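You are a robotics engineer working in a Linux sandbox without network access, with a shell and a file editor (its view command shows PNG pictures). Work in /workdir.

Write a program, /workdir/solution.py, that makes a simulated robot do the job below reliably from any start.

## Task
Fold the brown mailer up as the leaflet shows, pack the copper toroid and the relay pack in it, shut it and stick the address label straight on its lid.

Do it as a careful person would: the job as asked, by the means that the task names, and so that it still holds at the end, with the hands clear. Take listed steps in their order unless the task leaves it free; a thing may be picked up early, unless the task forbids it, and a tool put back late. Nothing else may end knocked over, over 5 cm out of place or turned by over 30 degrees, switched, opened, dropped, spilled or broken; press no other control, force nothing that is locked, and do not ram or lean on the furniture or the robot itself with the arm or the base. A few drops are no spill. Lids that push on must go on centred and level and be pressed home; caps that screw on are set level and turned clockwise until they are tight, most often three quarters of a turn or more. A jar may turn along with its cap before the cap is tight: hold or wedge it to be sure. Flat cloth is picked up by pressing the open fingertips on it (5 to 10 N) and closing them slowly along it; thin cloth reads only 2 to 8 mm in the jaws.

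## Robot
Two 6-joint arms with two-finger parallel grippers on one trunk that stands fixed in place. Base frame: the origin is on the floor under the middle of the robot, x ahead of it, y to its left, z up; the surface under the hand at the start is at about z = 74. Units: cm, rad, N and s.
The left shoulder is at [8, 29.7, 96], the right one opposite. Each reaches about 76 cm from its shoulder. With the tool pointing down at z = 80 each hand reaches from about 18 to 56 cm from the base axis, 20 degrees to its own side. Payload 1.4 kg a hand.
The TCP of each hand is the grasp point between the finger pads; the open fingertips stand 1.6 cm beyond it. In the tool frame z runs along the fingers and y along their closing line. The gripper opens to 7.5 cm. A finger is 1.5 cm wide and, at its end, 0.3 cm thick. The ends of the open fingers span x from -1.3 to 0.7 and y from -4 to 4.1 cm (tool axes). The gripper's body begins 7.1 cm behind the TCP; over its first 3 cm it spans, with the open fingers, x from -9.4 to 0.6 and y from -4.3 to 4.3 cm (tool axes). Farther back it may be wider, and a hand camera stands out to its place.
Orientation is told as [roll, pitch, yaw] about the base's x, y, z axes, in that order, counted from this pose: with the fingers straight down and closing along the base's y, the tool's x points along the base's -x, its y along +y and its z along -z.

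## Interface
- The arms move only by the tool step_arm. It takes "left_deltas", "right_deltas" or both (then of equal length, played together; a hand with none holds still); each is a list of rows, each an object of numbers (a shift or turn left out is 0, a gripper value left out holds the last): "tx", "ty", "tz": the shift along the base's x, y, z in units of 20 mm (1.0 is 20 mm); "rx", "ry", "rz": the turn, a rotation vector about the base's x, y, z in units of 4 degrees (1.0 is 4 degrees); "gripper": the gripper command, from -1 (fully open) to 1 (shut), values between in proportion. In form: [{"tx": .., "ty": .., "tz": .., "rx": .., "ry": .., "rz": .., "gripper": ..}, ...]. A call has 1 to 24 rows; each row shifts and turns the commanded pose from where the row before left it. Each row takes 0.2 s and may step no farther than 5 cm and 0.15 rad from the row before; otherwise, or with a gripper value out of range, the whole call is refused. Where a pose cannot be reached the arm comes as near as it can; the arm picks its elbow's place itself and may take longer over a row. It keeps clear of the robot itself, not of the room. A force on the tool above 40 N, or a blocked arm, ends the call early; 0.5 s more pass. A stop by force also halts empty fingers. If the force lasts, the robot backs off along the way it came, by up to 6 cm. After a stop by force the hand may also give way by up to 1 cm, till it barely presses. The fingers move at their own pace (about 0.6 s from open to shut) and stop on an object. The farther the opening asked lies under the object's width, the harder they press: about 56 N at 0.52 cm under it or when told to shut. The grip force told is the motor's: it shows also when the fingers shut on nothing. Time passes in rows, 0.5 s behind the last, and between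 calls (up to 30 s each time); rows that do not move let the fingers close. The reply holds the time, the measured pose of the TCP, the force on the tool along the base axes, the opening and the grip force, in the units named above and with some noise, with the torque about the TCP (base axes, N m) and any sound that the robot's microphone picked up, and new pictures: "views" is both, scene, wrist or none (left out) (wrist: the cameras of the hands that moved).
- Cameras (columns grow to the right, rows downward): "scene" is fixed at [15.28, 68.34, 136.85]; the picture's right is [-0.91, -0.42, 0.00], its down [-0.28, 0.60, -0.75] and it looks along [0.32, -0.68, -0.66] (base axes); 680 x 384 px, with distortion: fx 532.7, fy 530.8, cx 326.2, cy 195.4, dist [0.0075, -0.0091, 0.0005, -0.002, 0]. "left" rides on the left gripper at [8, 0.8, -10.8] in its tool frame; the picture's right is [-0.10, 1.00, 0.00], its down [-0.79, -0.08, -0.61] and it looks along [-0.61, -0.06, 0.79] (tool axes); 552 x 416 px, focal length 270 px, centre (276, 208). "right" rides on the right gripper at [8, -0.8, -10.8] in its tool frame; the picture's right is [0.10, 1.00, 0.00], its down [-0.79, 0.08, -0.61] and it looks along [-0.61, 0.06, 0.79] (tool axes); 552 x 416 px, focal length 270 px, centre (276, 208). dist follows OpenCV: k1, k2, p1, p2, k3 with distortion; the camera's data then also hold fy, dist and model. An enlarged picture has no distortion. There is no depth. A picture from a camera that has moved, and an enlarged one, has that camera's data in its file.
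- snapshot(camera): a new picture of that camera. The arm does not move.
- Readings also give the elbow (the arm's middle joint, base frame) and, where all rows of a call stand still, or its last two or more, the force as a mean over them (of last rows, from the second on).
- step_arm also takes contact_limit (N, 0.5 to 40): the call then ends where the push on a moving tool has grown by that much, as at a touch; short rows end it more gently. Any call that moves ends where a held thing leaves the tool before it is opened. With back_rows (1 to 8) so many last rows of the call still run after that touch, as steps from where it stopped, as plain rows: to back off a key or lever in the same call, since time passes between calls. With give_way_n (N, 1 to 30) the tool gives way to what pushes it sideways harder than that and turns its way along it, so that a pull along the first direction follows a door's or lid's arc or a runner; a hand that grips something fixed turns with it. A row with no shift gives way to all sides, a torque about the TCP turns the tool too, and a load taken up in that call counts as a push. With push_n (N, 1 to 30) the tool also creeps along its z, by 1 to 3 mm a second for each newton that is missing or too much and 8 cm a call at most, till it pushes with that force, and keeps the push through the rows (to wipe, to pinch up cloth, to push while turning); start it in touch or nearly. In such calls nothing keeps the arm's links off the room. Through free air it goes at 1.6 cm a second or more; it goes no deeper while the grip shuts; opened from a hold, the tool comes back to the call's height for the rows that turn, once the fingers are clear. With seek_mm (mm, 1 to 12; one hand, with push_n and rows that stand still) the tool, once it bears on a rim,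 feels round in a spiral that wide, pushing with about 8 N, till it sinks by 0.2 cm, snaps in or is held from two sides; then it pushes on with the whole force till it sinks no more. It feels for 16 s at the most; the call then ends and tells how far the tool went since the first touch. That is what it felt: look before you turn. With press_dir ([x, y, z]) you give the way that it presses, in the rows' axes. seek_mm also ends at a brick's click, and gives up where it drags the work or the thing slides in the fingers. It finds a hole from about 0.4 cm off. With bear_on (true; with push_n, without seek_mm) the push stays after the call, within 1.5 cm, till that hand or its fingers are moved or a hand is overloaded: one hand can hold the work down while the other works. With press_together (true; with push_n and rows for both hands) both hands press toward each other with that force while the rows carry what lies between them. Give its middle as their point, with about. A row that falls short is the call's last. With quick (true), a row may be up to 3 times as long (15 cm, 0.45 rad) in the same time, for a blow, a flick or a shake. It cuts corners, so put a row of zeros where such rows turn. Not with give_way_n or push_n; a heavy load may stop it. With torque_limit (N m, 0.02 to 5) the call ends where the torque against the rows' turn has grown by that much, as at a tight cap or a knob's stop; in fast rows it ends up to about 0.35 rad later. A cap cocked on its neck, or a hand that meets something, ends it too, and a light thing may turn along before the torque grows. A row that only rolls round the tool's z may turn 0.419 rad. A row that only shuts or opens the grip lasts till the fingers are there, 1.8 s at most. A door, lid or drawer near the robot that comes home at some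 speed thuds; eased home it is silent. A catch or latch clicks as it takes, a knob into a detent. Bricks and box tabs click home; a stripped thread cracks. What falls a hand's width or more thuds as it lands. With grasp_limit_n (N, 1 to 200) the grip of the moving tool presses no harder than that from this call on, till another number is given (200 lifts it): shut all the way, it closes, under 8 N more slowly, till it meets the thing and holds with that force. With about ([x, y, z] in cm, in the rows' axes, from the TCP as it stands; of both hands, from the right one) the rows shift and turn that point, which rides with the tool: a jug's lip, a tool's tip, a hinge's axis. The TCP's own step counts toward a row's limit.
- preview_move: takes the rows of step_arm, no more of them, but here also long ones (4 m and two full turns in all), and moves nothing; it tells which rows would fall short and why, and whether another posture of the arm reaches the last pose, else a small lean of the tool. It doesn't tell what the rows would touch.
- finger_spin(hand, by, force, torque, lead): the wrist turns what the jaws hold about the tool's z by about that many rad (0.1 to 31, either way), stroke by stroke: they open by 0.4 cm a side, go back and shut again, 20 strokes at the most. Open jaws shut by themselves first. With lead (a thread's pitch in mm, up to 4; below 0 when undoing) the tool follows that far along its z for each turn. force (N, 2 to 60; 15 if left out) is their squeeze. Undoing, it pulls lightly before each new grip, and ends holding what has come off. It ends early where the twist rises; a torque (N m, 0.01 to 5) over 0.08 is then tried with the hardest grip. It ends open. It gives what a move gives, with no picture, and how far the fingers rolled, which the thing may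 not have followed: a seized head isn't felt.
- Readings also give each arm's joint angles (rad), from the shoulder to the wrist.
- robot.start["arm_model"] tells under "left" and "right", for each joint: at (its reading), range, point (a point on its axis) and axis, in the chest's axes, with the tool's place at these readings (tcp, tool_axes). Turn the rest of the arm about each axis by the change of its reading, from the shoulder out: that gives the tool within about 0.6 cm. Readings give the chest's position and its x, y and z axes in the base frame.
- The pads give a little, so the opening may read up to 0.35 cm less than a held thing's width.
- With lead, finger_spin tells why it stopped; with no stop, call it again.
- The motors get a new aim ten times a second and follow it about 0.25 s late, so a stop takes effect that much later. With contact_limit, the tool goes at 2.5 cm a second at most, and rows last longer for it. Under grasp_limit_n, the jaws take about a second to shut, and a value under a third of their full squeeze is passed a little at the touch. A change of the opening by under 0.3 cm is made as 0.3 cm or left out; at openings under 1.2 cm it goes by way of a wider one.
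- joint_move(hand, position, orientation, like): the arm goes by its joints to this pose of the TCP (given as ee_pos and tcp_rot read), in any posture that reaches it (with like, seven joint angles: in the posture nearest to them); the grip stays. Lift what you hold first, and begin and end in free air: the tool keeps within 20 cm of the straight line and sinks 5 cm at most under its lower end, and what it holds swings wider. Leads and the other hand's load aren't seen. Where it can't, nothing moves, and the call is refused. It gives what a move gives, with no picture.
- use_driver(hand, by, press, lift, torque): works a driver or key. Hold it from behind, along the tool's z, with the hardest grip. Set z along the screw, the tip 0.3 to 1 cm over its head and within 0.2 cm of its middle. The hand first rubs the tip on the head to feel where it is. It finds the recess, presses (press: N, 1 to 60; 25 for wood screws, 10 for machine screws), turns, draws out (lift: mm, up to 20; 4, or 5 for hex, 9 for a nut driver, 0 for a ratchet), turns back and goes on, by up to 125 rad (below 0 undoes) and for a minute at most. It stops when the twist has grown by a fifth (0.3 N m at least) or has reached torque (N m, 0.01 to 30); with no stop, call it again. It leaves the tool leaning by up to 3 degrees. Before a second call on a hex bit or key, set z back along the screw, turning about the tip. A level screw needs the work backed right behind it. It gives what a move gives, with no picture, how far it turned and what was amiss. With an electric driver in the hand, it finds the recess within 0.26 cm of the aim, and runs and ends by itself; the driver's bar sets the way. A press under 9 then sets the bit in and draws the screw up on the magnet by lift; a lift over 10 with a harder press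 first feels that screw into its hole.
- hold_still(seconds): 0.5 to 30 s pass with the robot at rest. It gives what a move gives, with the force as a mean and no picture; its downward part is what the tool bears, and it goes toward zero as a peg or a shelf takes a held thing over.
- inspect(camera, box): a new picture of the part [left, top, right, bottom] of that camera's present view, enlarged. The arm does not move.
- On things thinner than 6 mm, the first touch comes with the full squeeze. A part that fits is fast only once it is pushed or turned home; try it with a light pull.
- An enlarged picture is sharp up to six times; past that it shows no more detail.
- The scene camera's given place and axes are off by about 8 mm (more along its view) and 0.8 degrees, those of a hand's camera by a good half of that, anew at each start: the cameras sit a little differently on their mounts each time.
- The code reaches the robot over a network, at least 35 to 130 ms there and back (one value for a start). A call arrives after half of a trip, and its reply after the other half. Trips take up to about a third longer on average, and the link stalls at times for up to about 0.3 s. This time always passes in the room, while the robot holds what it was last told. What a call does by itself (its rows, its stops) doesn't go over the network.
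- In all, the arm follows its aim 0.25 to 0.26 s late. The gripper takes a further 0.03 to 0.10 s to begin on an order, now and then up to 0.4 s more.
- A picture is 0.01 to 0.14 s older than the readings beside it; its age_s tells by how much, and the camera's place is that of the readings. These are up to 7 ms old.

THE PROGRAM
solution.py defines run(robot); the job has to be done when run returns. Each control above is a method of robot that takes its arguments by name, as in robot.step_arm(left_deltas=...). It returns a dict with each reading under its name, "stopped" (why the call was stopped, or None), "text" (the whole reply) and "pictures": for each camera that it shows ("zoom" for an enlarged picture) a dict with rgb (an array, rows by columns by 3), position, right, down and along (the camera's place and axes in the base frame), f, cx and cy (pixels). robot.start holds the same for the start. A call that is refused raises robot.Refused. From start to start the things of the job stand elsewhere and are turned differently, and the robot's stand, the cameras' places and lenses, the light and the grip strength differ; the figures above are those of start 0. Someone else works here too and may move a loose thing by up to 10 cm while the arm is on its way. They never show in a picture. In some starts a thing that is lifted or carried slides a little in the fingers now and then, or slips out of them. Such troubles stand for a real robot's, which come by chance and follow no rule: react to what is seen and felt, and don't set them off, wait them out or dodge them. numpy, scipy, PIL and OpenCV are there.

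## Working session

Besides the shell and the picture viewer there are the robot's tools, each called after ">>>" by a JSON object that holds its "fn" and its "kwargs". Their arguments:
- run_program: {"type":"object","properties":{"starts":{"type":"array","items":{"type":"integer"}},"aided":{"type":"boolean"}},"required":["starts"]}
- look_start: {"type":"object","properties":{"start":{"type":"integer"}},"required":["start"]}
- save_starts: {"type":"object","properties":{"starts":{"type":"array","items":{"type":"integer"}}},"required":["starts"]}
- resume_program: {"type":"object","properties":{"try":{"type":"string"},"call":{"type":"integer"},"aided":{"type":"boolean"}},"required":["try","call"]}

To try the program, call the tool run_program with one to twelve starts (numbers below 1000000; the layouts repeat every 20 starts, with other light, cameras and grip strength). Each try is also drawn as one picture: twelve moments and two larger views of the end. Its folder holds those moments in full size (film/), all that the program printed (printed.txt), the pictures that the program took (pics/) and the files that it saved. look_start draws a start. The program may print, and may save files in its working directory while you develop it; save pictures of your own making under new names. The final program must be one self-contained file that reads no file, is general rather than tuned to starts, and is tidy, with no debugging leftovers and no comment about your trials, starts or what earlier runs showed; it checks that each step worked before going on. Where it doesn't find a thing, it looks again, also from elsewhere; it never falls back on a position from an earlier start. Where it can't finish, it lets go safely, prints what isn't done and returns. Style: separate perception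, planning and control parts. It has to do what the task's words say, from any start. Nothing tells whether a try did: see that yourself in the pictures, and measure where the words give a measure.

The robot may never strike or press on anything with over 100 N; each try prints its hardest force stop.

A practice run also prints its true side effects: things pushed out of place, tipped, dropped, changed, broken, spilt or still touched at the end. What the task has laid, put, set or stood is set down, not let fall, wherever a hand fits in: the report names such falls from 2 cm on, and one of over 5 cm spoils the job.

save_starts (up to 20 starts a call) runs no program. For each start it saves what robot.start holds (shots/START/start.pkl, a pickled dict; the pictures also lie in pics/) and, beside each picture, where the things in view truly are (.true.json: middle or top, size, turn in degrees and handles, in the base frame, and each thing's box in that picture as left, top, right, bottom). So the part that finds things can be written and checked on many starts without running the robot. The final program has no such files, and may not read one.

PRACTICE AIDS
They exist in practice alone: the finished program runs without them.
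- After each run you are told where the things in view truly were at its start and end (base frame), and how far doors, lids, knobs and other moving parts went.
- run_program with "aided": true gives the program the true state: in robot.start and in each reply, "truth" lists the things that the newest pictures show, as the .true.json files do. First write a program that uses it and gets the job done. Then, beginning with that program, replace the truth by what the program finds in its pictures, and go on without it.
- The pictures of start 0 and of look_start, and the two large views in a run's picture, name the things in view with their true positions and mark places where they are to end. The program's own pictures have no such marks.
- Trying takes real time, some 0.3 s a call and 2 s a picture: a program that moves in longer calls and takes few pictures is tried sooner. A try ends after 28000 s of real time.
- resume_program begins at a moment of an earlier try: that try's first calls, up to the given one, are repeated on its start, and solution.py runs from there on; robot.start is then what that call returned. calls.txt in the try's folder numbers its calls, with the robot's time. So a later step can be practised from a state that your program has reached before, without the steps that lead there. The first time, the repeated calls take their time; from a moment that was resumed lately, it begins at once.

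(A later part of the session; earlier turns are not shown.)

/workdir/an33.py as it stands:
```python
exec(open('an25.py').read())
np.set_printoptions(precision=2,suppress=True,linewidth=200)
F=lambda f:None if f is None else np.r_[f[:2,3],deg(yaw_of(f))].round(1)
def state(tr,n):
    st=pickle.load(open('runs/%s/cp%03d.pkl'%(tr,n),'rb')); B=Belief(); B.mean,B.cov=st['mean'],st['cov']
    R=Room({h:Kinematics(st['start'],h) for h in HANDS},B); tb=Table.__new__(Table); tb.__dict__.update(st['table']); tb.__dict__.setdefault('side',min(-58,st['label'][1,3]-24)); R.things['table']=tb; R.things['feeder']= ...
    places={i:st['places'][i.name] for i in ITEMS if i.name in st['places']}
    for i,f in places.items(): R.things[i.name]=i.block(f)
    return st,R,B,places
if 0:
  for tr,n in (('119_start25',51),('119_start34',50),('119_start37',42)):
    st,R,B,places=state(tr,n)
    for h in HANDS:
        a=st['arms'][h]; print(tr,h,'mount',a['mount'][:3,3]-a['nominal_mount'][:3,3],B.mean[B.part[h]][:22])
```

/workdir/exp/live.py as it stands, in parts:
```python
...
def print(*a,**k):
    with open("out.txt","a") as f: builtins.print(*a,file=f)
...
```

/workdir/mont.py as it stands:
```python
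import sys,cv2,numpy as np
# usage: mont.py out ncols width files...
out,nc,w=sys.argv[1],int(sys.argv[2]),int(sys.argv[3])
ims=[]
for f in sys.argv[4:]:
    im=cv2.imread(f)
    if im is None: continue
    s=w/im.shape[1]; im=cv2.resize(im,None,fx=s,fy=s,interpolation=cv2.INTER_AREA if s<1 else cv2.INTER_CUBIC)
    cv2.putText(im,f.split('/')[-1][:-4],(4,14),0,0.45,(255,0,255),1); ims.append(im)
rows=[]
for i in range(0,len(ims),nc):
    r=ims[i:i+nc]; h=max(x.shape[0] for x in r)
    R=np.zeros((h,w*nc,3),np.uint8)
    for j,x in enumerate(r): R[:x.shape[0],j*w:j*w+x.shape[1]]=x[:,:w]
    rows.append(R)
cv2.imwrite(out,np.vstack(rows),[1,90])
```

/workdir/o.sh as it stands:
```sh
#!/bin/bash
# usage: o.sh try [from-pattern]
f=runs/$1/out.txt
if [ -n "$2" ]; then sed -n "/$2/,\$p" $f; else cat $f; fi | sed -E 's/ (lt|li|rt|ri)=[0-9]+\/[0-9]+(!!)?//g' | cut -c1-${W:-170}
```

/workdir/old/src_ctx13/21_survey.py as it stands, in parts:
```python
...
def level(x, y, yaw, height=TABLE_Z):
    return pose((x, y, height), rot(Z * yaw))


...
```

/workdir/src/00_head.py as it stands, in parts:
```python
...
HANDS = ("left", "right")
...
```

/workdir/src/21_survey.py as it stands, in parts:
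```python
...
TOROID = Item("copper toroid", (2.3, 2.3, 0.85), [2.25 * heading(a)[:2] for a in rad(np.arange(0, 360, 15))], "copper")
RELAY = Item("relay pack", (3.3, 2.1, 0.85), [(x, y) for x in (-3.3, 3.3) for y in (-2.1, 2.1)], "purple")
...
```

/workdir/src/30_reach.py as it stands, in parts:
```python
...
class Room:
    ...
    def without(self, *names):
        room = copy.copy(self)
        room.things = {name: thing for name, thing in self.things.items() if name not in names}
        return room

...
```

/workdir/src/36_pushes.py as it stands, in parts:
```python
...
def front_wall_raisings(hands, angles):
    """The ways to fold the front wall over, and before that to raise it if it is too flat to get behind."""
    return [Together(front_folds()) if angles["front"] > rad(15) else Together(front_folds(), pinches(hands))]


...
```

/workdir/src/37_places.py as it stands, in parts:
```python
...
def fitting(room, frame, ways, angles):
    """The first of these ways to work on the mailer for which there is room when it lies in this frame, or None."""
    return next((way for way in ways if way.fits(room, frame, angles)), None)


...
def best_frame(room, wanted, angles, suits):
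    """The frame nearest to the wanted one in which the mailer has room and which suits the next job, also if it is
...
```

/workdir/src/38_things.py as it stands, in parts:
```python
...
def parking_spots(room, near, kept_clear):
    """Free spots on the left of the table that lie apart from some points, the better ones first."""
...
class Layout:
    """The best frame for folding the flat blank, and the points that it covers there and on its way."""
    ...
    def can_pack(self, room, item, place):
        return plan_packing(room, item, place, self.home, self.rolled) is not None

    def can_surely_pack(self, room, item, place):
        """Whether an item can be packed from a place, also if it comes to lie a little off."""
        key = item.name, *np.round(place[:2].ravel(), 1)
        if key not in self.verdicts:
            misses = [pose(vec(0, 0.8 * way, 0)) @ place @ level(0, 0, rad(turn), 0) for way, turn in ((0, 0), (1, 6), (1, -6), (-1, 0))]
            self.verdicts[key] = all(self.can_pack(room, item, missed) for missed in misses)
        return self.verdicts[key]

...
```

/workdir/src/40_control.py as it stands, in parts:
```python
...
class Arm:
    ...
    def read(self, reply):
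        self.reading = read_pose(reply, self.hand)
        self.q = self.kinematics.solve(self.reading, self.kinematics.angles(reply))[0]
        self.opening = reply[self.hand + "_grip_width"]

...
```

```bash
cd /workdir && cat > an80.py <<'EOF'
exec(open('an33.py').read())
def lay_of(st):
    L=Layout.__new__(Layout); L.verdicts={}; L.__dict__.update(st['layout']); return L
if __name__=='__main__':
    st,R,B,places=state('139_start160',69); L=lay_of(st); L.verdicts={}
    print(F(L.home),{i.name:F(p) for i,p in places.items()}, st['job']['parked'])
    for i,p in places.items():
        apart = lambda points: np.linalg.norm(points - p[:3, 3], axis=1).min()
        print(i.name,apart(L.worked),apart(L.covered),L.can_pack(R,i,p))
    i=TOROID; room=R.without(i.name); sp=parking_spots(room,places[i][:3,3],L.covered)
    print(sp[:20,:2], cKDTree(L.covered).query(sp[:20])[0])
    for s in sp[:20]: print(s[:2],L.can_pack(room,i,level(*s[:2],0)),L.can_surely_pack(room,i,level(*s[:2],0)))
    flat=B.angles
    t=time.time(); print(F(best_frame(R,L.home,flat,lambda f:fitting(R,f,front_wall_raisings(HANDS,flat),flat))),time.time()-t)
    R2=R.without(RELAY.name,TOROID.name); print(F(best_frame(R2,L.home,flat,lambda f:fitting(R2,f,front_wall_raisings(HANDS,flat),flat))))
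    print(st['table'])
EOF
python3 an80.py; cat src/21_survey.py | sed -n 1,400p | grep -n "class Table" -A75
```

```text
[ 36.  21. -92.] {'relay pack': array([ 35. ,  40.5, 150. ]), 'copper toroid': array([30.1, 29.6,  0. ])} {'relay pack'}
relay pack 0.3904314314459575 0.3904314314459575 True
copper toroid 0.4637595646185747 0.10259749131437333 False
[[47.   46.  ]
 [50.   46.  ]
 [44.   46.  ]
 [47.   43.25]
 [32.   32.25]
 [38.   29.5 ]
 [32.   29.5 ]
 [35.   29.5 ]
 [29.   32.25]
 [29.   29.5 ]
 [50.   43.25]
 [32.   26.75]
 [26.   46.  ]
 [41.   29.5 ]
 [35.   26.75]
 [38.   26.75]
 [26.   29.5 ]
 [26.   32.25]
 [26.   35.  ]
 [44.   35.  ]] [4.68 4.11 3.36 2.54 0.14 0.28 0.16 0.08 0.1  0.14 1.46 0.14 0.98 0.18 0.11 0.21 0.26 0.09 0.09 0.16]
[47. 46.] False False
[50. 46.] False False
[44. 46.] False False
[47.   43.25] False False
[32.   32.25] False False
[38.  29.5] False False
[32.  29.5] False False
[35.  29.5] False False
[29.   32.25] True False
[29.  29.5] False False
[50.   43.25] False False
[32.   26.75] False False
[26. 46.] True True
[41.  29.5] False False
[35.   26.75] False False
[38.   26.75] False False
[26.  29.5] False False
[26.   32.25] True True
[26. 35.] True True
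[44. 35.] False False
None 2.538097858428955
[ 36.  30. -92.]
{'bare': array([[ True,  True,  True, ...,  True,  True,  True],
       [ True,  True,  True, ...,  True,  True,  True],
       [ True,  True,  True, ...,  True,  True,  True],
       ...,
       [ True,  True,  True, ...,  True,  True,  True],
       [ True,  True,  True, ...,  True,  True,  True],
       [ True,  True,  True, ...,  True,  True,  True]], shape=(160, 248)), 'edge': np.float64(16.5), 'side': np.float64(-58.5), 'away': array([[74.29, 73.89, 73.49, ..., 61.41, 61.51, 61.81],
       [73.98, 73.59, 73.19, ..., 60.91, 61.11, 61.42],
       [73.68, 73.28, 72.89, ..., 60.41, 60.72, 61.02],
       ...,
       [12.  , 11.5 , 11.  , ..., 10.5 , 11.  , 11.5 ],
       [12.  , 11.5 , 11.  , ..., 10.5 , 11.  , 11.5 ],
       [12.  , 11.5 , 11.  , ..., 10.5 , 11.  , 11.5 ]], shape=(160, 248), dtype=float32)}
176:class Table:
177-    """The table's near edge, and as obstacles the wall along its right side and whatever stands on its far half: all
178-    that was not seen to be bare."""
179-
180-    FAR_HALF, STEEPNESS = 48, rad(68)
181-
182-    def __init__(self, pictures, blank):
183-        self.bare = np.zeros(TABLE_GRID.shape[:2], bool)
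184-        away = cKDTree(apply(blank, BLANK)).query(TABLE_GRID, distance_upper_bound=5)[0]
185-        for picture in pictures:
186-            colours = picture.colours
187-            shade = cv2.GaussianBlur(np.log(colours.light), (0, 0), 0.8)
188-            busy = cv2.morphologyEx(shade, cv2.MORPH_GRADIENT, disc(2)) > 0.075
189-            plain = cv2.morphologyEx(np.uint8(from_above(picture, colours.pale & ~busy) > 0.99), cv2.MORPH_OPEN, disc(3))
190-            labels = cv2.connectedComponents(plain, connectivity=4)[1]
191-            self.bare |= np.isin(labels, np.setdiff1d(labels[away < 3], 0))
192-        nearest = np.where(self.bare & (away > 1), TABLE_GRID[..., 0], np.inf).min(0)[np.abs(TABLE_GRID[0, :, 1]) < 40]
193-        self.edge = np.percentile(nearest[np.isfinite(nearest)], 40)
194-        strip = np.stack(np.meshgrid(np.arange(28, 45, 2), np.arange(-84, -55, CELL), [TABLE_Z], indexing="ij"), -1)[:, :, 0]
195-        pale = np.max([sample(np.float32(p.colours.pale), p.project(strip)) for p in pictures if p.source == "right"], 0) > 0.9
196-        self.side = np.median(np.where(pale, strip[..., 1], -56).min(1))
197-        self.clear((away < 2) | (TABLE_GRID[..., 0] < self.FAR_HALF) | (np.abs(TABLE_GRID[..., 1]) > 50))
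198-
199-    def clear(self, cells):
200-        """Counts these cells as bare."""
201-        self.bare |= cells
202-        labels = cv2.connectedComponents(np.uint8(self.bare), connectivity=4)[1]
203-        taken = cv2.morphologyEx(np.uint8(labels != labels[0, 0]), cv2.MORPH_OPEN, disc(3))
204-        outside, inside = (cv2.distanceTransform(mask, cv2.DIST_L2, 5) for mask in (1 - taken, taken))
205-        self.away = np.minimum(outside - inside, 200) * CELL
206-
207-    def shows_bare(self, points):
208-        """Whether the bare table would be seen at these points of its plane."""
209-        return (points[..., 0] > self.edge + 1.5) & (np.abs(points[..., 1]) < 48) & (self.distance(points) > 1)
210-
211-    def distance(self, points):
212-        cells = np.clip(np.rint((points[..., :2] - TABLE_GRID[0, 0, :2]) / CELL).astype(int), 0, np.array(self.away.shape) - 1)
213-        far = self.away[cells[..., 0], cells[..., 1]] * math.sin(self.STEEPNESS) + (points[..., 2] - TABLE_Z) * math.cos(self.STEEPNESS)
214-        return np.minimum(far, points[..., 1] - self.side - 1)
```

```bash
cd /workdir && W=200 ./o.sh 139_start164 "TASK back" | grep -v "^  look" | head -75
```

```text
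TASK back call 118 t 230 real 366 cpu 55
  move [  31.9    0.1 -114. ] -> [ 30.  -3. -92.]
     held[123] l tip [-4.5 -4.6  2.8] w 0.24 f [-4.8, 3.1, 9.9]  
  obs[132] box [ 30.5  -3.  -91.5] err [0.1 0.4 0.5] front=77/76 lfe=0/2 ro=0/2 rfe=0/3
   [136] left hand out of reach, approached as far as the arm can: row 16 (row 16: the arm would meet the robot's body;
back: a move fell short
     trouble: front=75 ['fold_back', 'tilt_base', 'take_hold', 'take_down', 'play', 'play', 'play_rows', '<lambda>', '_', 'send']
  obs[147] box [ 30.8  -3.3 -91.7] err [0.2 0.4 1.3] front=77/76 lfe=0/2 ri=0/-2 rfe=0/3
TASK back call 147 t 285 real 437 cpu 67
   [152] left hand out of reach, approached as far as the arm can: row 16 (row 16: the arm would meet the robot's body;
back: a move fell short
     trouble: front=76 ['fold_back', 'tilt_base', 'take_hold', 'take_down', 'play', 'play', 'play_rows', '<lambda>', '_', 'send']
  obs[163] box [ 31.   -3.3 -91.6] err [0.2 0.4 1.4] front=77/76 lfe=0/2 rbe=0/3 rfe=0/3
TASK back call 163 t 315 real 474 cpu 74
  move [ 31.   -3.3 -91.6] -> [ 30.   6. -92.]
     slid[169] l tip [-24.9  -1.9   0.4] w 0.00 f [-9.0, -2.1, 10.1] lags [1.3 1.4 0.8 1.7] right [-8.  -3.4 10.6] 
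     slid[170] l tip [-26.4  -1.1   0.4] w 0.00 f [-5.6, -3.1, 9.0] lags [0.4 0.  0.2 0.5] right [-4.5 -5.4  9. ] 
  obs[175] box [ 29.8   4.2 -91.2] err [0.  0.5 0.8] front=77/75 rfe=0/3
  move [ 29.8   4.2 -91.2] -> [ 30.   3. -83.]
     slid[180] l tip [-16.1  -0.9   0.4] w 0.00 f [8.0, 1.5, 5.6] lags [-0.9 -0.1  1.  -0.2] right [-8.2  0.4  9.2] 
     slid[181] l tip [-16.1  -1.6   0.5] w 0.00 f [6.6, -0.4, 5.9] lags [-0.2 -0.1  1.  -0.2] right [-6.5  0.1  9.9] 
     slid[182] l tip [-15.8  -1.9   0.4] w 0.00 f [-0.3, 2.8, 3.4] lags [ 0.1  0.1 -0.5 -0.1] right [-5.1  1.5  1.4] 
  obs[187] box [ 30.2   3.3 -84. ] err [0.1 0.5 1. ] front=77/76 rfe=0/3
     held[191] r tip [ 3.  -4.2  3.7] w 0.24 f [-3.1, -1.0, 12.4]  
     held[195] l tip [-6.6  6.6 -0. ] w 0.00 f [-2.0, -2.6, 22.3]  
     tilted[199] r tip [2.9 2.  9.2] w 0.24 f [-13.0, -0.7, 0.8]  front=94 back=48 lo=3
     held[211] l tip [-13.7  -3.3   0.2] w 0.00 f [-0.7, -0.2, 21.3]  
     handed[211] l tip [-13.7  -3.3   0.2] w 0.00 f [-0.7, -0.2, 21.3]  front=86 back=21
     at[219] r tip [ 5.8 20.1  6.4] w 0.00 f [9.4, 1.9, -4.1] angles [27.   8.1  1.8] lag [-0.2  0.3 -0.2] more [-0.3  0.3 -0.3] 
     at[221] r tip [ 5.5 12.3 15.2] w 0.00 f [5.7, -0.2, -2.3] angles [62.   8.1  1.8] lag [ 0.1  0.  -0.4] more [-0.4  1.1 -0.5] 
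     at[222] r tip [ 5.9  1.7 16. ] w 0.00 f [8.5, 1.1, 0.3] angles [97.   8.1  1.8] lag [-0.3 -0.1  0.3] more [-0.7  1.  -0.2] 
     at[223] r tip [ 5.7 -6.9 11.5] w 0.00 f [5.6, 0.2, -1.6] angles [132.    8.1   1.8] lag [-0.1 -0.3  0.1] more [-0.8  0.7 -0.1] 
     pushed[223] r tip [ 5.7 -6.9 11.5] w 0.00 f [5.6, 0.2, -1.6]  
  obs[230] box [ 31.3   3.6 -84.3] err [0.3 0.5 0.7] TILT 21 front=77/81 lo=0/-4 li=0/-2 rbe=0/-2 rfe=0/3
TASK back call 230 t 506 real 798 cpu 128
     held[235] l tip [-5.4 -6.5  1.7] w 0.22 f [-4.7, 0.6, 4.8]  
back: the mailer is not where it was
     trouble: front=92 back=21 ro=3 ['fold_back', 'tilt_base', 'take_hold', '<lambda>', '_', 'look']
  obs[246] box [ 31.    4.8 -81.6] err [0.2 0.5 1.4] TILT 19 front=78/92!! lo=0/-3 ro=0/-3 rbe=1/-2
TASK back call 246 t 553 real 881 cpu 150
     held[251] l tip [-6.4 -5.7  1.6] w 0.22 f [6.3, -0.3, -0.2]  
back: the mailer is not where it was
     trouble: front=90 back=20 ro=3 ['fold_back', 'tilt_base', 'take_hold', '<lambda>', '_', 'look']
  obs[262] box [ 29.9   7.  -80.7] err [0.1 0.5 1.3] TILT 18 front=78/93!! lo=0/-5!! ro=0/-4!! rbe=0/-3
TASK back call 262 t 594 real 946 cpu 168
  move [ 29.9   7.  -80.7] -> [ 30.  -3. -92.]
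     held[267] l tip [-6.7 -5.7  1.6] w 0.19 f [5.1, -0.9, 0.2]  
  obs[274] box [ 29.7  -2.9 -92.4] err [0.3 0.5 0.6] TILT 19 front=72/93!! lo=0/-6!! ro=1/-4!!
     held[278] l tip [-5.4 -5.4  1.7] w 0.22 f [4.8, 1.1, 0.5]  
back: the mailer is not where it was
     trouble: front=91 ro=3 back=19 ['fold_back', 'tilt_base', 'take_hold', '<lambda>', '_', 'look']
  obs[289] box [ 29.4  -0.9 -90.6] err [0.3 0.4 1.4] TILT 19 front=78/88!! lo=0/-7!! ro=0/-6!!
TASK back call 289 t 671 real 1052 cpu 206
     held[294] l tip [-5.2 -6.   1.8] w 0.22 f [-3.7, 1.2, 3.9]  
back: the mailer is not where it was
     trouble: front=91 back=20 ro=3 ['fold_back', 'tilt_base', 'take_hold', '<lambda>', '_', 'look']
  obs[306] box [ 28.6   0.7 -89.8] err [0.2 0.5 1.2] TILT 18 front=78/89!! lo=0/-8!! ro=0/-7!!
TASK back call 306 t 714 real 1103 cpu 225
     held[311] l tip [-6.6 -5.5  1.6] w 0.22 f [3.0, -1.3, 1.3]  
     held[313] r tip [ 6.2  7.4 -0. ] w 0.00 f [0.2, 1.6, 21.0]  
     tilted[317] l tip [-5.7  0.6  9.5] w 0.22 f [-10.6, 5.9, 0.8]  rbe=3 front=81 rg=3 ro=3 back=63
     held[329] r tip [13.8 -2.8  0.1] w 0.00 f [-1.5, -1.5, 24.0]  
     handed[329] r tip [13.8 -2.8  0.1] w 0.00 f [-1.5, -1.5, 24.0]  ro=3 front=91 back=31
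     at[339] l tip [-5.6 20.1  6.4] w 0.00 f [1.6, 0.1, 1.2] angles [27.   8.1  1.8] lag [-0.   0.3 -0.2] more [-0.3  0.5 -1.1] 
     at[342] l tip [-5.8 12.2 14.4] w 0.00 f [4.8, 0.8, -2.7] angles [62.   8.1  1.8] lag [0.2 0.1 0.4] more [0.5 0.8 0.1] 
     at[344] l tip [-5.5  1.6 16.5] w 0.00 f [5.6, 1.2, -0.8] angles [97.   8.1  1.8] lag [-0.1  0.1 -0.2] more [ 0.1  0.4 -0.5] 
     at[345] l tip [-5.4 -7.  11.7] w 0.00 f [7.0, 1.1, -1.1] angles [132.    8.1   1.8] lag [-0.2 -0.2 -0. ] more [-0.1  0.1 -0.6] 
     pushed[345] l tip [-5.4 -7.  11.7] w 0.00 f [7.0, 1.1, -1.1]  
  obs[353] box [ 27.    3.  -88.7] err [0.1 0.4 1.3] front=77/79 back=67/66 lo=0/-4 rfe=0/-3
TASK back call 353 t 845 real 1261 cpu 247
  move [ 27.    3.  -88.7] -> [ 37.5  -3.  -96. ]
     slid[359] l tip [-11.6  10.1   0.3] w 0.00 f [-10.2, 3.9, 9.7] lags [ 2.4 -0.9  0.9 -0.9] right [-9.1  1.8 12.3] 
     slid[360] l tip [-10.6  12.    0.4] w 0.00 f [-6.4, 0.8, 8.0] lags [ 0.6  0.1 -0.5  0.1] right [-4.5  2.2 10.6] 
  obs[365] box [ 36.2  -2.1 -94.9] err [0.1 0.5 1.1] front=77/75
     held[371] l tip [-12.1  -1.9   0. ] w 0.00 f [-1.4, -1.3, 21.9]  
```

```bash
cd /workdir && cat src/45_watching.py; cat src/10_mailer.py
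```

```text
# ---------------------------------------------------------------- control: looking

ITEMS = (RELAY, TOROID)


class Watcher:
    """Takes the cameras to where they are needed, and keeps track of where things are."""

    def __init__(self, rig):
        self.rig, self.belief, self.room, self.arms = rig, rig.belief, rig.room, rig.arms
        self.scene = Picture(rig.robot.start["pictures"]["scene"], "scene")
        self.places, self.label, self.locked = {}, None, set()

    @property
    def table(self):
        return self.room.things["table"]

    def note_item(self, item, frame):
        self.places[item], self.room.things[item.name] = frame, item.block(frame)

    def forget_item(self, item):
        self.places.pop(item, None)
        self.room.things.pop(item.name, None)

    def note_label(self, frame):
        self.label, self.room.things["feeder"] = frame, feeder_block(frame)

    def pictures(self, *hands):
        for hand in hands:
            self.belief.hand_moved(hand)
        return [self.rig.picture(hand) for hand in hands]

    def close_up(self, source, points):
        """An enlarged picture of the part of a camera's view that holds these points, or None if they are outside it."""
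        view = self.scene if source == "scene" else self.rig.wrap_picture(self.rig.robot.start["pictures"][source], source)
        self.belief.place_camera(view)
        pixels = view.project(points)
        half = view.size / 2 * np.clip((np.ptp(pixels, axis=0) / view.size).max(), 0.17, 1)
        middle = (pixels.min(0) + pixels.max(0)) / 2
        if np.any(np.abs(middle - view.size / 2) > view.size / 2):
            return None
        middle = np.clip(middle, half, view.size - half)
        return self.rig.picture(source, np.r_[middle - half, middle + half])

    def tour(self, shift):
        """Pictures of the whole table from both hands."""
        pictures = []
        for poses in survey_poses(shift):
            self.rig.travel(dict.fromkeys(HANDS, 0), **poses)
            pictures += self.pictures(*HANDS)
        return pictures

    def on_table(self, point):
        return self.table.edge < point[0] < 80 and abs(point[1]) < 55

    def find_mounts(self):
        """Learns where each camera sits on its hand from the fingertips, as two close-ups with different grounds show them."""
        seen = {hand: [] for hand in HANDS}
        for poses in itertools.chain(survey_poses(4), survey_poses(0), [{hand: rest_pose(hand) for hand in HANDS}]):
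            self.rig.travel(dict.fromkeys(seen, OPEN), **poses)
            for hand in list(seen):
                arm = self.arms[hand]
                mount = find_fingertips(self.rig.picture(hand, [156, 115, 396, 245]), arm.mount) if arm.opening > OPEN - 0.1 else None
                if mount is not None and any(gap(mount, other)[0] < 0.12 for other in seen[hand]):
                    arm.mount = mount
                    del seen[hand]
                elif mount is not None:
                    seen[hand].append(mount)
            if not seen:
                break

    def survey(self):
        """Finds the flat blank, the table's bounds, the items and the label."""
        for shift in (0, 4, 2, 6):
            self.belief.forget()
            self.room.things.clear()
            seen = self.tour(shift)
            pictures = [self.rig.picture("scene")] + seen
            if not fit_blank(self.belief, pictures):
                continue
            self.room.things["table"] = Table(seen, self.belief.box)
            label, frames = find_label(seen, self.table.edge), [item.find(pictures, self.on_table) for item in ITEMS]
            if any(frame is None for frame in frames + [label]) or out_of_place(self.belief, seen, self.table):
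                continue
            self.note_label(label)
            for item, frame in zip(ITEMS, frames):
                self.note_item(item, frame)
            self.table.clear(np.min([thing.distance(TABLE_GRID) for thing in self.room.without("table").things.values()], 0) < 3)
            return
        raise Trouble("the things of the job were not all found")

    def calibrate(self):
        """Learns the arms' errors from varied views of the flat blank."""
        middle = np.clip(self.belief.box[:3, 3], [34, -8, TABLE_Z], [42, 8, TABLE_Z])
        for hand in HANDS:
            for tool in calibration_poses(self.room, hand, middle):
                self.visit(hand, tool)
                self.look(hand)

    def look(self, *hands):
        """Refines the mailer's pose from where these hands are."""
        pictures, before = self.pictures(*hands), self.belief.copy()
        fit_mailer(self.belief, pictures)
        if out_of_place(self.belief, pictures, self.table):
            self.belief.take_over(before)
            raise Trouble("the mailer is not where it was")

    def overview(self):
        """Pictures of the whole mailer: from both hands, and from the scene camera if it has it in view."""
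        self.rig.travel(dict.fromkeys(HANDS, 0), **vantages(self.room, self.belief.box, self.belief.angles))
        points = apply(self.belief.box, mailer_points(self.belief.angles))
        scene = self.close_up("scene", np.vstack([points + 5 * way for way in (X, -X, Y, -Y, Z)]))
        return self.pictures(*HANDS) + ([] if scene is None else [scene])

    def observe(self, hinges=()):
        """Measures the mailer anew, when these of its hinges may have come to any angle."""
        free = [name for name in HINGES if name not in self.locked]
        self.belief.loosen([self.belief.hinge(name) for name in free], rad(1.5))
        self.belief.nudged(0.15, 0.7)
        pictures, before = self.overview(), self.belief.copy()
        reassess(self.belief, pictures, [name for name in free if name in hinges], self.table)
        flat = all(angle < rad(30) for angle in before.angles.values())
        for search in ([], free, free):
            if not out_of_place(self.belief, pictures[:2], self.table):
                break
            self.belief.take_over(before)
            self.belief.nudged(1, 4)
            if flat and search and (frame := find_blank(pictures := self.tour(0))) is not None:
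                self.belief.put(frame, 2, 6)
            relocate(self.belief, pictures[:2])
            pictures = self.overview()
            reassess(self.belief, pictures, [name for name in free if name in hinges or name in search], self.table)
        if out_of_place(self.belief, pictures[:2], self.table):
            raise Trouble("the mailer was not found again")
        for item, place in list(self.places.items()):
            frame = item.find(pictures, lambda point: np.linalg.norm(point - place[:3, 3]) < 13)
            if frame is not None and gap(frame, place)[0] > 2:
                self.note_item(item, frame)

    def sight_item(self, item, hand):
        """Whether a hand's camera shows an item near its noted place; notes the new one."""
        place = self.places[item][:3, 3]
        frame = item.find(self.pictures(hand), lambda point: np.linalg.norm(point - place) < 13)
        if frame is not None:
            self.note_item(item, frame)
        return frame is not None

    def search_item(self, item):
        """Looks all over the table for an item."""
        self.forget_item(item)
        for shift in (0, 4):
            frame = item.find(self.tour(shift) + [self.rig.picture("scene")], self.on_table)
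            if frame is not None:
                return self.note_item(item, frame)
        raise Trouble(f"the {item.name} was not found")

    def vantage(self, hand, frame, bearings, elevations, distances):
        """A pose from which a hand sees a frame's origin; the bearings count from its x."""
        card = apply(self.belief.box, mailer_points(self.belief.angles))
        return vantage(self.room, hand, frame[:3, 3], yaw_of(frame) + rad(np.array(bearings)), elevations, distances, card)

    def visit(self, hand, tool):
        self.rig.travel({hand: 0}, **{hand: tool, OTHER[hand]: rest_pose(OTHER[hand])})

    def over_lid(self, hand):
        return self.vantage(hand, self.belief.box @ LABEL_PLACE, 90 - SIDES[hand] * vec(90, 105, 75, 120, 140), (50, 42, 58), (26, 30))

    def visit_any(self, vantage):
        """Takes the hand that has the more room for it to its vantage; returns that hand."""
        tools = {hand: vantage(hand) for hand in HANDS}
        hand = max(HANDS, key=lambda hand: min(1.4, self.room.leeway(hand, self.room.postures(hand, tools[hand], OPEN))))
        self.visit(hand, tools[hand])
        return hand

    def contents(self):
        """The items that are seen to lie in the open mailer."""
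        hand = self.visit_any(lambda hand: self.vantage(hand, self.belief.box, SIDES[hand] * vec(20, 0, 40, 60, 90) - 90, (72, 66, 60), (30, 27)))
        picture, = self.pictures(hand)
        return [item for item in ITEMS if item.lies_in(picture, self.belief.box)]

    def label_on_lid(self):
        """The label's pose on the lid, or None if it is not seen there."""
        hand = self.visit_any(self.over_lid)
        self.look(hand)
        return self.sight_label(hand, self.belief.box @ LABEL_PLACE)

    def sight_label(self, hand, frame, freedom=None, least=0.6):
        """The label's pose as a hand's camera shows it near a frame, or None if less than a share of its outline is seen."""
        picture = self.close_up(hand, apply(frame, 2 * LABEL_HALF * np.array([X, -X, Y, -Y])))
        found, share = (None, 0) if picture is None else fit_label(picture, frame, freedom)
        return found if share > least else None

    def find_label_again(self):
        """Measures the label on its feeder from nearby; if it is not there, looks all over the table."""
        for shift in (None, 0, 4):
            label = self.label if shift is None else find_label(self.tour(shift), self.table.edge)
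            if label is not None:
                self.note_label(label)
                self.visit("right", self.vantage("right", label, (-90, -65, -115, -40, -140, 0, 180), (55, 65, 45), (25, 29)))
                label = self.sight_label("right", label)
                if label is not None:
                    return self.note_label(label)
        raise Trouble("the label was not found")
# ---------------------------------------------------------------- the mailer's shape
# Its frame: origin under the middle of the base, x to the right, y to the back, z up.

CARD = 0.15
HALF_LENGTH, HALF_WIDTH, HEIGHT = 8.83, 4.55, 5.62
SIDES = {"left": -1, "right": 1}


def _mirrored(half):
    return half + [(-u, v) for u, v in reversed(half)]


def _panels():
    """name: (parent, point on the hinge, hinge axis, outline when flat)."""
    notch = [(1.1 * math.cos(a), -10.2 + 1.1 * math.sin(a)) for a in rad([0, 25, 50, 77])]
    tuck = [(5.07 + 2.2 * math.cos(a), 21.82 + 2.2 * math.sin(a)) for a in rad([0, 22.5, 45, 67.5, 90])]
    panels = {
        "base": (None, (0, 0), X, _mirrored([(8.83, -4.55), (8.83, 4.55)])),
        "front": ("base", (0, -4.55), -X, _mirrored(notch[::-1] + [(8.6, -10.2), (8.6, -4.55)])),
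        "back": ("base", (0, 4.55), X, _mirrored([(8.6, 4.55), (8.6, 10.17)])),
        "lid": ("back", (0, 10.17), X, _mirrored([(7.8, 10.17), (7.8, 18.98)])),
        "tuck": ("lid", (0, 18.88), X, _mirrored([(7.27, 18.88)] + tuck)),
    }
    ear = [(8.5, 4.9), (12.25, 4.9), (12.66, 5.3), (12.66, 8.39), (10.2, 9.85), (8.5, 9.97)]
    wing = [(7.7, 10.45), (8.6, 10.6), (9.6, 11.08), (10.64, 11.92), (11.6, 13.0), (12.44, 14.2), (12.44, 16.62),
            (7.7, 18.42)]
    for side, s in SIDES.items():
        def add(name, parent, outline, hinge):
            points = [(s * u, v) for u, v in outline]
            panels[side + " " + name] = (parent, (s * hinge, 0), -s * Y, points[::s])
        add("outer", "base", [(8.83, -4.72), (14.52, -4.72), (14.52, 4.72), (8.83, 4.72)], 8.83)
        add("top", side + " outer", [(14.44, -4.3), (15.11, -4.3), (15.11, 4.3), (14.44, 4.3)], 14.44)
        add("inner", side + " top", [(15.11, -4.28), (20.58, -4.02), (20.58, 4.02), (15.11, 4.28)], 15.11)
        add("back ear", "back", ear, 8.5)
        add("front ear", "front", [(u, -v) for u, v in reversed(ear)], 8.5)
        add("wing", "lid", wing, 7.7)
    return {name: (parent, vec(*hinge, CARD / 2), axis, np.array([(u, v, CARD / 2) for u, v in outline]))
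            for name, (parent, hinge, axis, outline) in panels.items()}


PANELS = _panels()
PANEL_NAMES = list(PANELS)
HINGES = PANEL_NAMES[1:]
WINGS = ("left wing", "right wing")


def tilted(angle):
    """The mailer's pose when it is tilted about its back edge."""
    return turn_about(HALF_WIDTH * Y, -angle * X)


def panel_poses(angles):
    """For each panel, the transform from the flat blank to its place at these hinge angles and this tilt."""
    poses = {"base": tilted(angles.get("tilt", 0.0))}
    for name in HINGES:
        parent, point, axis, _ = PANELS[name]
        angle = angles.get(name, 0.0)
        poses[name] = poses[parent] @ turn_about(point, axis * angle) if angle else poses[parent]
    return poses


def family(name):
    """A panel and all that hang on it."""
    return [name] + [member for child in HINGES if PANELS[child][0] == name for member in family(child)]


def _scatter(outline, spacing=0.8):
    edge = [a + (b - a) * share for a, b in zip(outline, np.roll(outline, -1, 0))
            for share in np.arange(0, 1, spacing / np.linalg.norm(b - a))]
    low, high = outline.min(0), outline.max(0)
    grid = np.array([(u, v, low[2]) for u in np.arange(low[0], high[0], spacing) for v in np.arange(low[1], high[1], spacing)])
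    return np.vstack([edge, grid[inside_polygon(outline, grid)]])


PANEL_POINTS = {name: _scatter(panel[3]) for name, panel in PANELS.items()}


def mailer_points(angles, names=PANEL_NAMES):
    """Points all over the named panels at these hinge angles."""
    poses = panel_poses(angles)
    return np.vstack([apply(poses[name], PANEL_POINTS[name]) for name in names])


def lies_flat(spot, angles):
    """Whether this spot of the blank still lies on the table."""
    poses, point = panel_poses(angles), vec(*spot, CARD / 2)[None]
    return any(inside_polygon(PANELS[name][3], point)[0] and apply(poses[name], point)[0, 2] < 0.6 for name in PANELS)


def slope(angles, name):
    """How far a panel has turned from the table."""
    return 0.0 if name == "base" else angles[name] + slope(angles, PANELS[name][0])
```

```bash
cd /workdir && ls runs/139_start164/ | grep -E "^s(19|2[0-3])" | tr '\n' ' '; W=200 ./o.sh 139_start164 "TASK back call 163" | grep  "^  look" | head -8; cd runs/139_start164; python3 ../../mont.py ../../v/a.jpg 3 620 s199_tilted.jpg s211_handed.jpg s21[2-8]_look*.jpg s230_obs_*.jpg; sed -n '/^21[0-9] /p;/^22[0-5] /p' log.txt | cut -c1-170
```

```text
s194_look_left.jpg s200_tilted.jpg s210_look_left.jpg s212_handed.jpg s217_look_right.jpg s230_obs_left.jpg s230_obs_right.jpg s230_obs_scene.jpg s233_look_left.jpg s236_look_right.jpg s237_trouble.jpg   look[167] box [ 31.   -3.3 -91.7] err [0.2 0.4 1.3] rbe=0/3 rfe=0/3
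  look[178] box [ 29.8   4.2 -91.2] err [0.  0.5 0.8] rfe=0/3
  look[189] box [ 30.2   3.3 -84. ] err [0.1 0.5 1. ] rfe=0/3
  look[194] box [ 30.6   3.4 -84.3] err [-0.2  0.5  0.7] front=86/89 rfe=0/3
  look[210] box [ 30.5   4.3 -84.1] err [-0.2  1.3  0.9] front=86/89 rfe=0/3
  look[217] box [ 30.6   3.8 -84.6] err [-0.1  0.7  0.4] 
  look[233] box [ 31.3   3.6 -84.3] err [0.3 0.5 0.7] TILT 21 front=77/82!! back=20/-13!! lid=0/15!! lo=0/-4 ro=0/-3 rbe=0/-2 rfe=0/2
  look[236] box [ 31.3   3.6 -84.3] err [ 1.5 -1.4 -0.3] TILT 4 front=92/89 back=21/-13!! lid=0/15!! lo=0/-4 ro=3/-3!! rbe=1/-2
211 461.2 l8 [25.79, 18.07, 75.63] w0.00 f[-0.7, -0.2, 21.3] | [26.32, -2.03, 78.12] w0.24 f[1.5, -2.7, 13.8]
213 462.7 r4 [25.72, 18.08, 75.62] w0.00 f[0.8, -2.7, 21.4] | [25.81, -1.79, 78.35] w5.05 f[0.1, -1.8, -2.6]
214 466.0 r13 [25.64, 18.13, 75.59] w0.00 f[0.0, -2.3, 20.1] | [25.94, -7.16, 81.81] w5.05 f[0.6, 2.6, -4.1]
215 471.8 r24 [25.63, 18.14, 75.58] w0.00 f[-0.1, -1.2, 19.6] | [50.83, -4.37, 81.62] w0.00 f[0.8, 1.2, 2.9]
216 473.4 r5 [25.63, 18.14, 75.58] w0.00 f[-0.2, -1.3, 21.3] | [50.69, -4.51, 77.26] w0.00 f[-1.9, 0.4, 4.2]
218 475.6 r7 [25.63, 18.14, 75.58] w0.00 f[0.4, -2.3, 20.1] | [52.83, -2.14, 74.79] w0.00 f[-7.6, -3.6, 3.6]
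219 478.1 r9 [25.62, 18.14, 75.58] w0.00 f[0.3, -1.6, 21.2] | [50.97, -2.02, 81.31] w0.00 f[9.4, 1.9, -4.1]
220 483.4 r23 [25.61, 18.15, 75.58] w0.00 f[-0.2, -2.2, 20.2] | [42.82, -2.66, 89.61] w0.00 f[9.1, 1.2, -0.7]
221 484.4 r2 [25.61, 18.15, 75.58] w0.00 f[1.5, -1.9, 20.7] | [43.41, -2.41, 90.15] w0.00 f[5.7, -0.2, -2.3]
222 487.9 r14 [25.61, 18.15, 75.58] w0.00 f[-0.4, -1.1, 20.6] | [33.08, -3.62, 90.98] w0.00 f[8.5, 1.1, 0.3]
223 491.9 r16 [25.61, 18.15, 75.59] w0.00 f[0.6, -1.8, 21.0] | [24.48, -4.29, 86.37] w0.00 f[5.6, 0.2, -1.6]
224 496.8 r21 [25.6, 18.15, 75.59] w0.00 f[-0.7, -1.3, 20.5] | [42.26, -2.7, 90.43] w0.00 f[-8.1, -0.9, -0.2]
225 499.0 r8 [25.6, 18.15, 75.59] w0.00 f[0.7, -1.4, 21.0] | [42.22, -6.11, 93.52] w0.00 f[1.8, 1.1, -3.2][ WARN:0@0.014] global loadsave.cpp:275 findDecoder imread_('s199_tilted.jpg'): can't open/read file: check file path/integrity
[ WARN:0@0.014] global loadsave.cpp:275 findDecoder imread_('s211_handed.jpg'): can't open/read file: check file path/integrity
```

View /workdir/v/a.jpg

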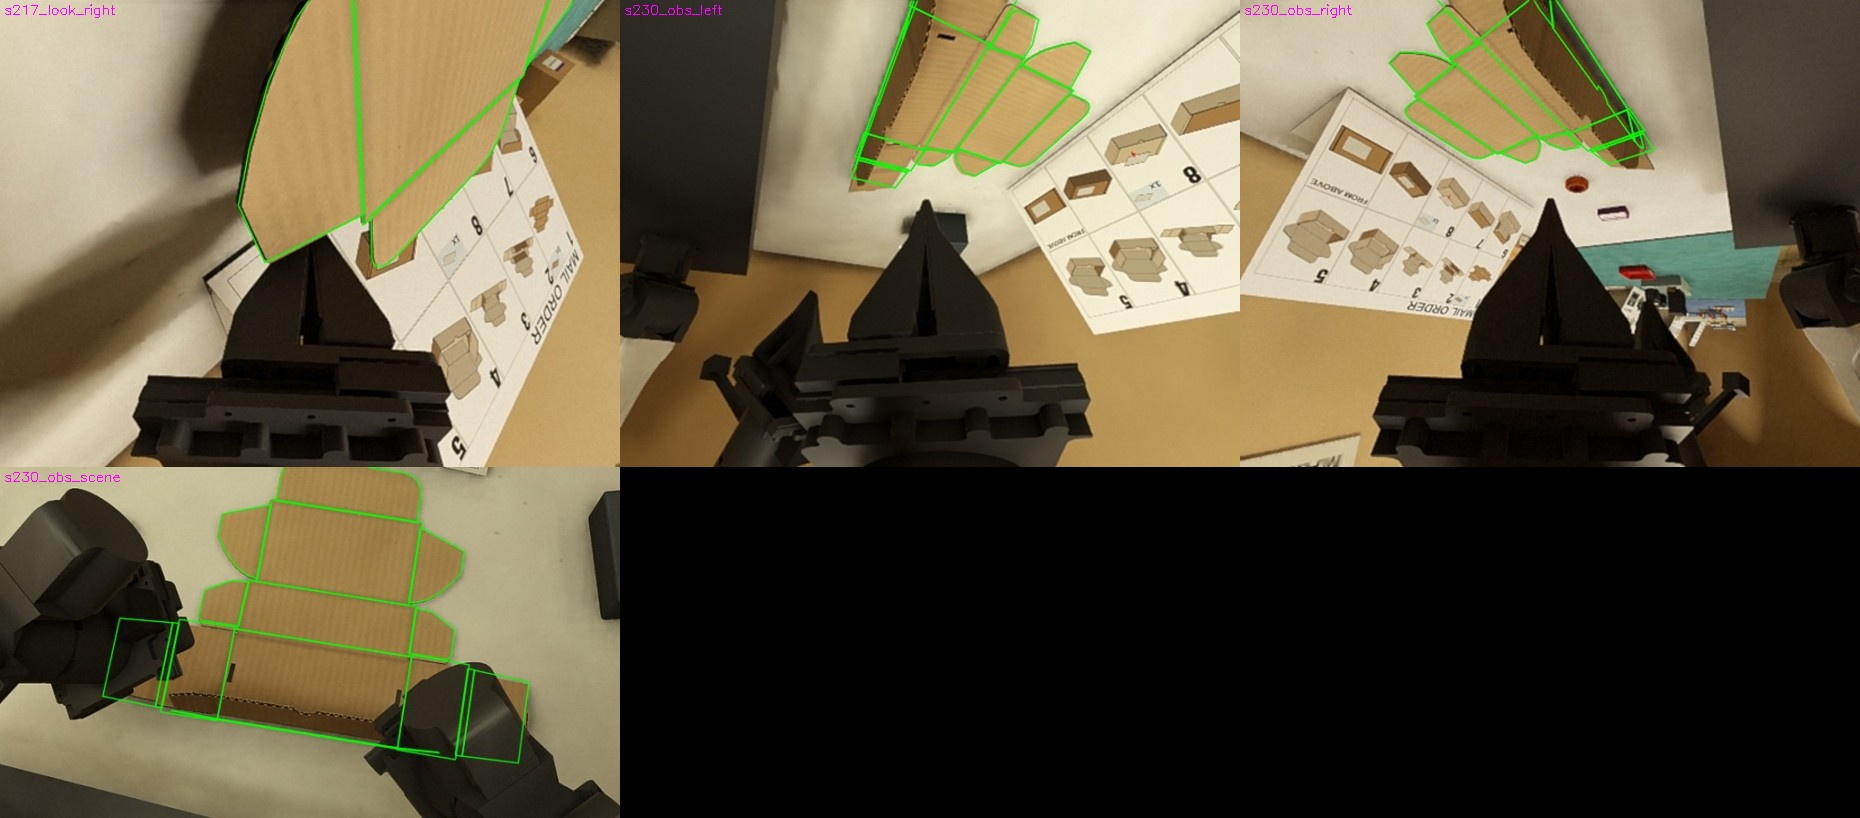

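```bash
cd /workdir && W=170 ./o.sh 139_start166 "TASK front call 105" | head -52; echo ......; W=170 ./o.sh 139_start179 "TASK back call 234" | head -24
```

```text
TASK front call 105 t 189 real 227 cpu 28
  look[107] box [  39.8  -18.9 -122.7] err [-0.8 -0.2 -0.7] 
     catch[115] r tip [ 3.5 -7.4  0.7] w 5.21 f [-3.1, -0.5, 18.3] attempt 0 press 15.1 squeeze 16.4 
     rolled[117] r tip [ 3.5 -6.6  1.6] w 5.13 f [-3.6, 0.8, 14.8]  front=45
  obs[124] box [  39.9  -18.8 -122.7] err [-0.7 -0.1 -0.7] front=22/22
TASK front call 124 t 230 real 273 cpu 31
     at[127] r tip [ 7.4 -7.5  3.4] w 0.00 f [-3.9, 1.6, -7.7] angle 60.0 lag [0.5 0.5 0.1] 
     at[128] r tip [ 7.3 -4.8  4.2] w 0.00 f [-8.3, 0.9, 1.2] angle 96.0 lag [ 0.4 -0.2  0.2] 
     at[129] r tip [ 7.  -2.8  3.6] w 0.00 f [-9.7, -0.5, 4.3] angle 123.0 lag [ 0.1 -0.   0.1] 
     at[130] r tip [ 7.1 -2.8  2.5] w 0.00 f [-9.1, 2.7, 5.1] angle 143.0 lag [ 0.2 -1.  -0.1] 
  obs[137] box [  40.4  -19.2 -118.3] err [-0.7 -0.1 -0.3] front=61/61
TASK front call 137 t 263 real 310 cpu 34
  move [  40.4  -19.2 -118.3] -> [ 37.5   0.  -92. ]
  look[140] box [  40.4  -19.2 -118.3] err [-0.7 -0.1 -0.3] rfe=0/2
     held[142] l tip [-4.6 -4.8  2.6] w 0.23 f [-8.1, 6.3, 9.1]  
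  obs[152] box [ 37.6  -0.  -93.2] err [-0.7 -0.1 -0.2] TILT 1 front=61/61 rfe=0/2
     at[155] l tip [-4.7 -4.   4.4] w 0.00 f [-9.3, 3.7, 0.5] angle 93.2 lag [0.2 0.8 0.3] 
     at[156] l tip [-4.9 -3.8  3.2] w 0.00 f [-9.5, 2.9, 3.1] angle 129.2 lag [-0.  -1.4 -0.1] 
     at[157] l tip [-4.9 -2.9  2.6] w 0.00 f [-10.0, 3.5, 5.4] angle 143.0 lag [ 0.  -1.1 -0. ] 
  obs[164] box [ 37.5  -0.  -93.4] err [-0.7 -0.1 -0.4] front=76/75
TASK back call 164 t 335 real 407 cpu 49
  look[168] box [ 37.5  -0.1 -93.3] err [-0.7 -0.2 -0.3] 
     held[170] r tip [ 2.7 -4.8  3.6] w 0.25 f [-3.8, -0.5, 10.2]  
  look[173] box [ 37.7  -0.2 -93.4] err [-0.7 -0.2 -0.4] 
     held[174] l tip [-6.6  6.9 -0.1] w 0.00 f [-4.0, 1.5, 21.8]  
   [176] stopped in row 12 (right hand): the held thing left the tool; the commanded pose is now the measured one
     tilted[178] r tip [2.5 2.4 9.8] w 0.00 f [-12.3, 1.0, 1.7]  back=7 front=76
  look[189] box [ 37.7  -0.2 -93.4] err [ 2.1  0.5 -0.4] front=60/89!! back=6/22!!
back: the mailer is not where it was
     trouble: front=60 back=6 ['fold_back', 'tilt_base', 'take_hold', '<lambda>', '_', 'look']
  obs[198] box [ 34.5  -0.6 -95.4] err [-0.7 -0.2 -0.4] TILT 6 front=60/80!! back=6/0!!
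TASK back call 198 t 414 real 500 cpu 55
  move [ 34.5  -0.6 -95.4] -> [ 37.5   0.  -92. ]
  look[202] box [ 34.5  -0.6 -95.3] err [-0.7 -0.2 -0.3] TILT 6 front=60/80!! back=6/0!!
     held[203] l tip [-2.3 -3.9  8.2] w 0.00 f [-7.4, 3.6, 1.1]  
back: the holding hand missed the front
     trouble: front=60 back=6 ['fold_back', 'stroke', 'prepare', '<lambda>', '_', 'move', 'carry', 'take_hold', 'take_down']
  obs[212] box [ 34.6  -0.6 -95.4] err [-0.6 -0.2 -0.4] TILT 6 front=60/66!! back=6/0!! lfe=0/4 rfe=0/2
TASK front call 212 t 440 real 535 cpu 61
  move [ 34.6  -0.6 -95.4] -> [ 37.5   0.  -92. ]
  look[216] box [ 34.6  -0.6 -95.4] err [-0.6 -0.2 -0.4] TILT 6 front=60/65!! back=6/0!! lfe=0/4 rfe=0/4
     held[218] l tip [ 0.2 -3.2  8.4] w 0.00 f [-7.1, 5.1, 0.4]  
front: the holding hand missed the front
     trouble: front=60 back=6 ['fold_front', 'stroke', 'prepare', '<lambda>', '_', 'move', 'carry', 'take_hold', 'take_down']
  obs[227] box [ 34.6  -0.6 -95.4] err [-0.6 -0.2 -0.4] TILT 6 front=60/66!! back=6/0!! lfe=0/5!! rfe=0/5!!
TASK front call 227 t 467 real 565 cpu 65
  move [ 34.6  -0.6 -95.4] -> [ 37.5   0.  -92. ]
  look[231] box [ 34.6  -0.6 -95.4] err [-0.6 -0.2 -0.4] TILT 6 front=60/66!! back=6/0!! lfe=0/5!! rfe=0/6!!
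     held[233] l tip [ 0.2 -3.2  8.4] w 0.00 f [-8.1, 5.3, 0.0]  
front: the holding hand missed the front
     trouble: front=60 back=6 ['fold_front', 'stroke', 'prepare', '<lambda>', '_', 'move', 'carry', 'take_hold', 'take_down']
  obs[242] box [ 34.6  -0.6 -95.4] err [-0.6 -0.2 -0.4] TILT 6 front=60/66!! back=6/0!! lfe=0/5!! rfe=0/6!!
......
TASK back call 234 t 447 real 575 cpu 61
  move [ 35.8  21.3 -83.4] -> [ 31.5   9.  -92. ]
  look[238] box [ 35.8  21.3 -83.4] err [-1.4  0.1 -0.4] rfe=-1/1
     held[240] l tip [-4.5 -5.   2.7] w 0.23 f [-4.2, -2.9, 9.9]  
  obs[249] box [ 32.1   9.2 -91.4] err [-1.4  0.1  0.6] front=79/78
  look[251] box [ 32.1   9.2 -91.5] err [-1.4  0.1  0.5] 
     held[253] l tip [-2.6 -4.8  3.6] w 0.26 f [-3.4, 0.3, 11.6]  
  look[256] box [ 32.4   9.2 -90.9] err [-1.6  0.1  0.1] 
     held[257] r tip [ 6.6  6.2 -0. ] w 0.00 f [-1.9, 0.2, 15.9]  
     tilted[260] l tip [-2.8  1.3  8.8] w 0.26 f [-8.7, -1.2, 0.7]  front=94 back=43 ro=3
  look[270] box [ 32.3   9.  -91.1] err [-1.8  0.1 -0.1] back=3/22!!
     held[271] r tip [12.2 -2.2 -0.2] w 0.00 f [0.9, 3.0, 17.0]  
     handed[271] r tip [12.2 -2.2 -0.2] w 0.00 f [0.9, 3.0, 17.0]  front=88 back=3
  look[279] box [ 32.2   8.8 -92.9] err [-1.9 -0.1 -1.9] back=3/22!! lid=-4/0
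     at[281] l tip [-5.4 19.8  6.7] w 0.00 f [9.5, 0.4, -3.2] angles [27.   8.1  1.8] lag [-0.2  0.2 -0. ] more [-0.2  0.3 -0. ] 
     at[282] l tip [-5.5 11.8 14.7] w 0.00 f [9.7, 0.5, -1.2] angles [62.   8.1  1.8] lag [-0.1  0.4  0.1] more [-0.4  0.8  0. ] 
     at[283] l tip [-5.5  1.8 16. ] w 0.00 f [7.9, 1.4, -0.9] angles [97.   8.1  1.8] lag [-0.1 -0.2  0.3] more [-0.5  0.5  0.4] 
     at[284] l tip [-5.7 -7.  11.3] w 0.00 f [6.5, 2.5, -2.2] angles [132.    8.1   1.8] lag [ 0.1 -0.2  0.3] more [-0.4  0.3  0.8] 
     pushed[284] l tip [-5.7 -7.  11.3] w 0.00 f [6.5, 2.5, -2.2]  
  obs[291] box [ 32.6   8.7 -91.2] err [-1.3 -0.1 -0.2] TILT 8 front=79/90!!
TASK back call 291 t 622 real 893 cpu 115
  look[295] box [ 32.6   8.8 -91.3] err [-1.3  0.  -0.3] TILT 8 front=79/90!! back=9/-2!! lid=-1/2 rfe=-1/2
     held[297] l tip [-3.3 -5.3  2.6] w 0.23 f [3.2, 2.7, 5.3]  
  look[299] box [ 32.6   8.8 -91.3] err [-0.9 -0.9 -1.3] TILT 2 back=9/-2!! lid=-1/2 ro=2/-1 rfe=-1/2
```

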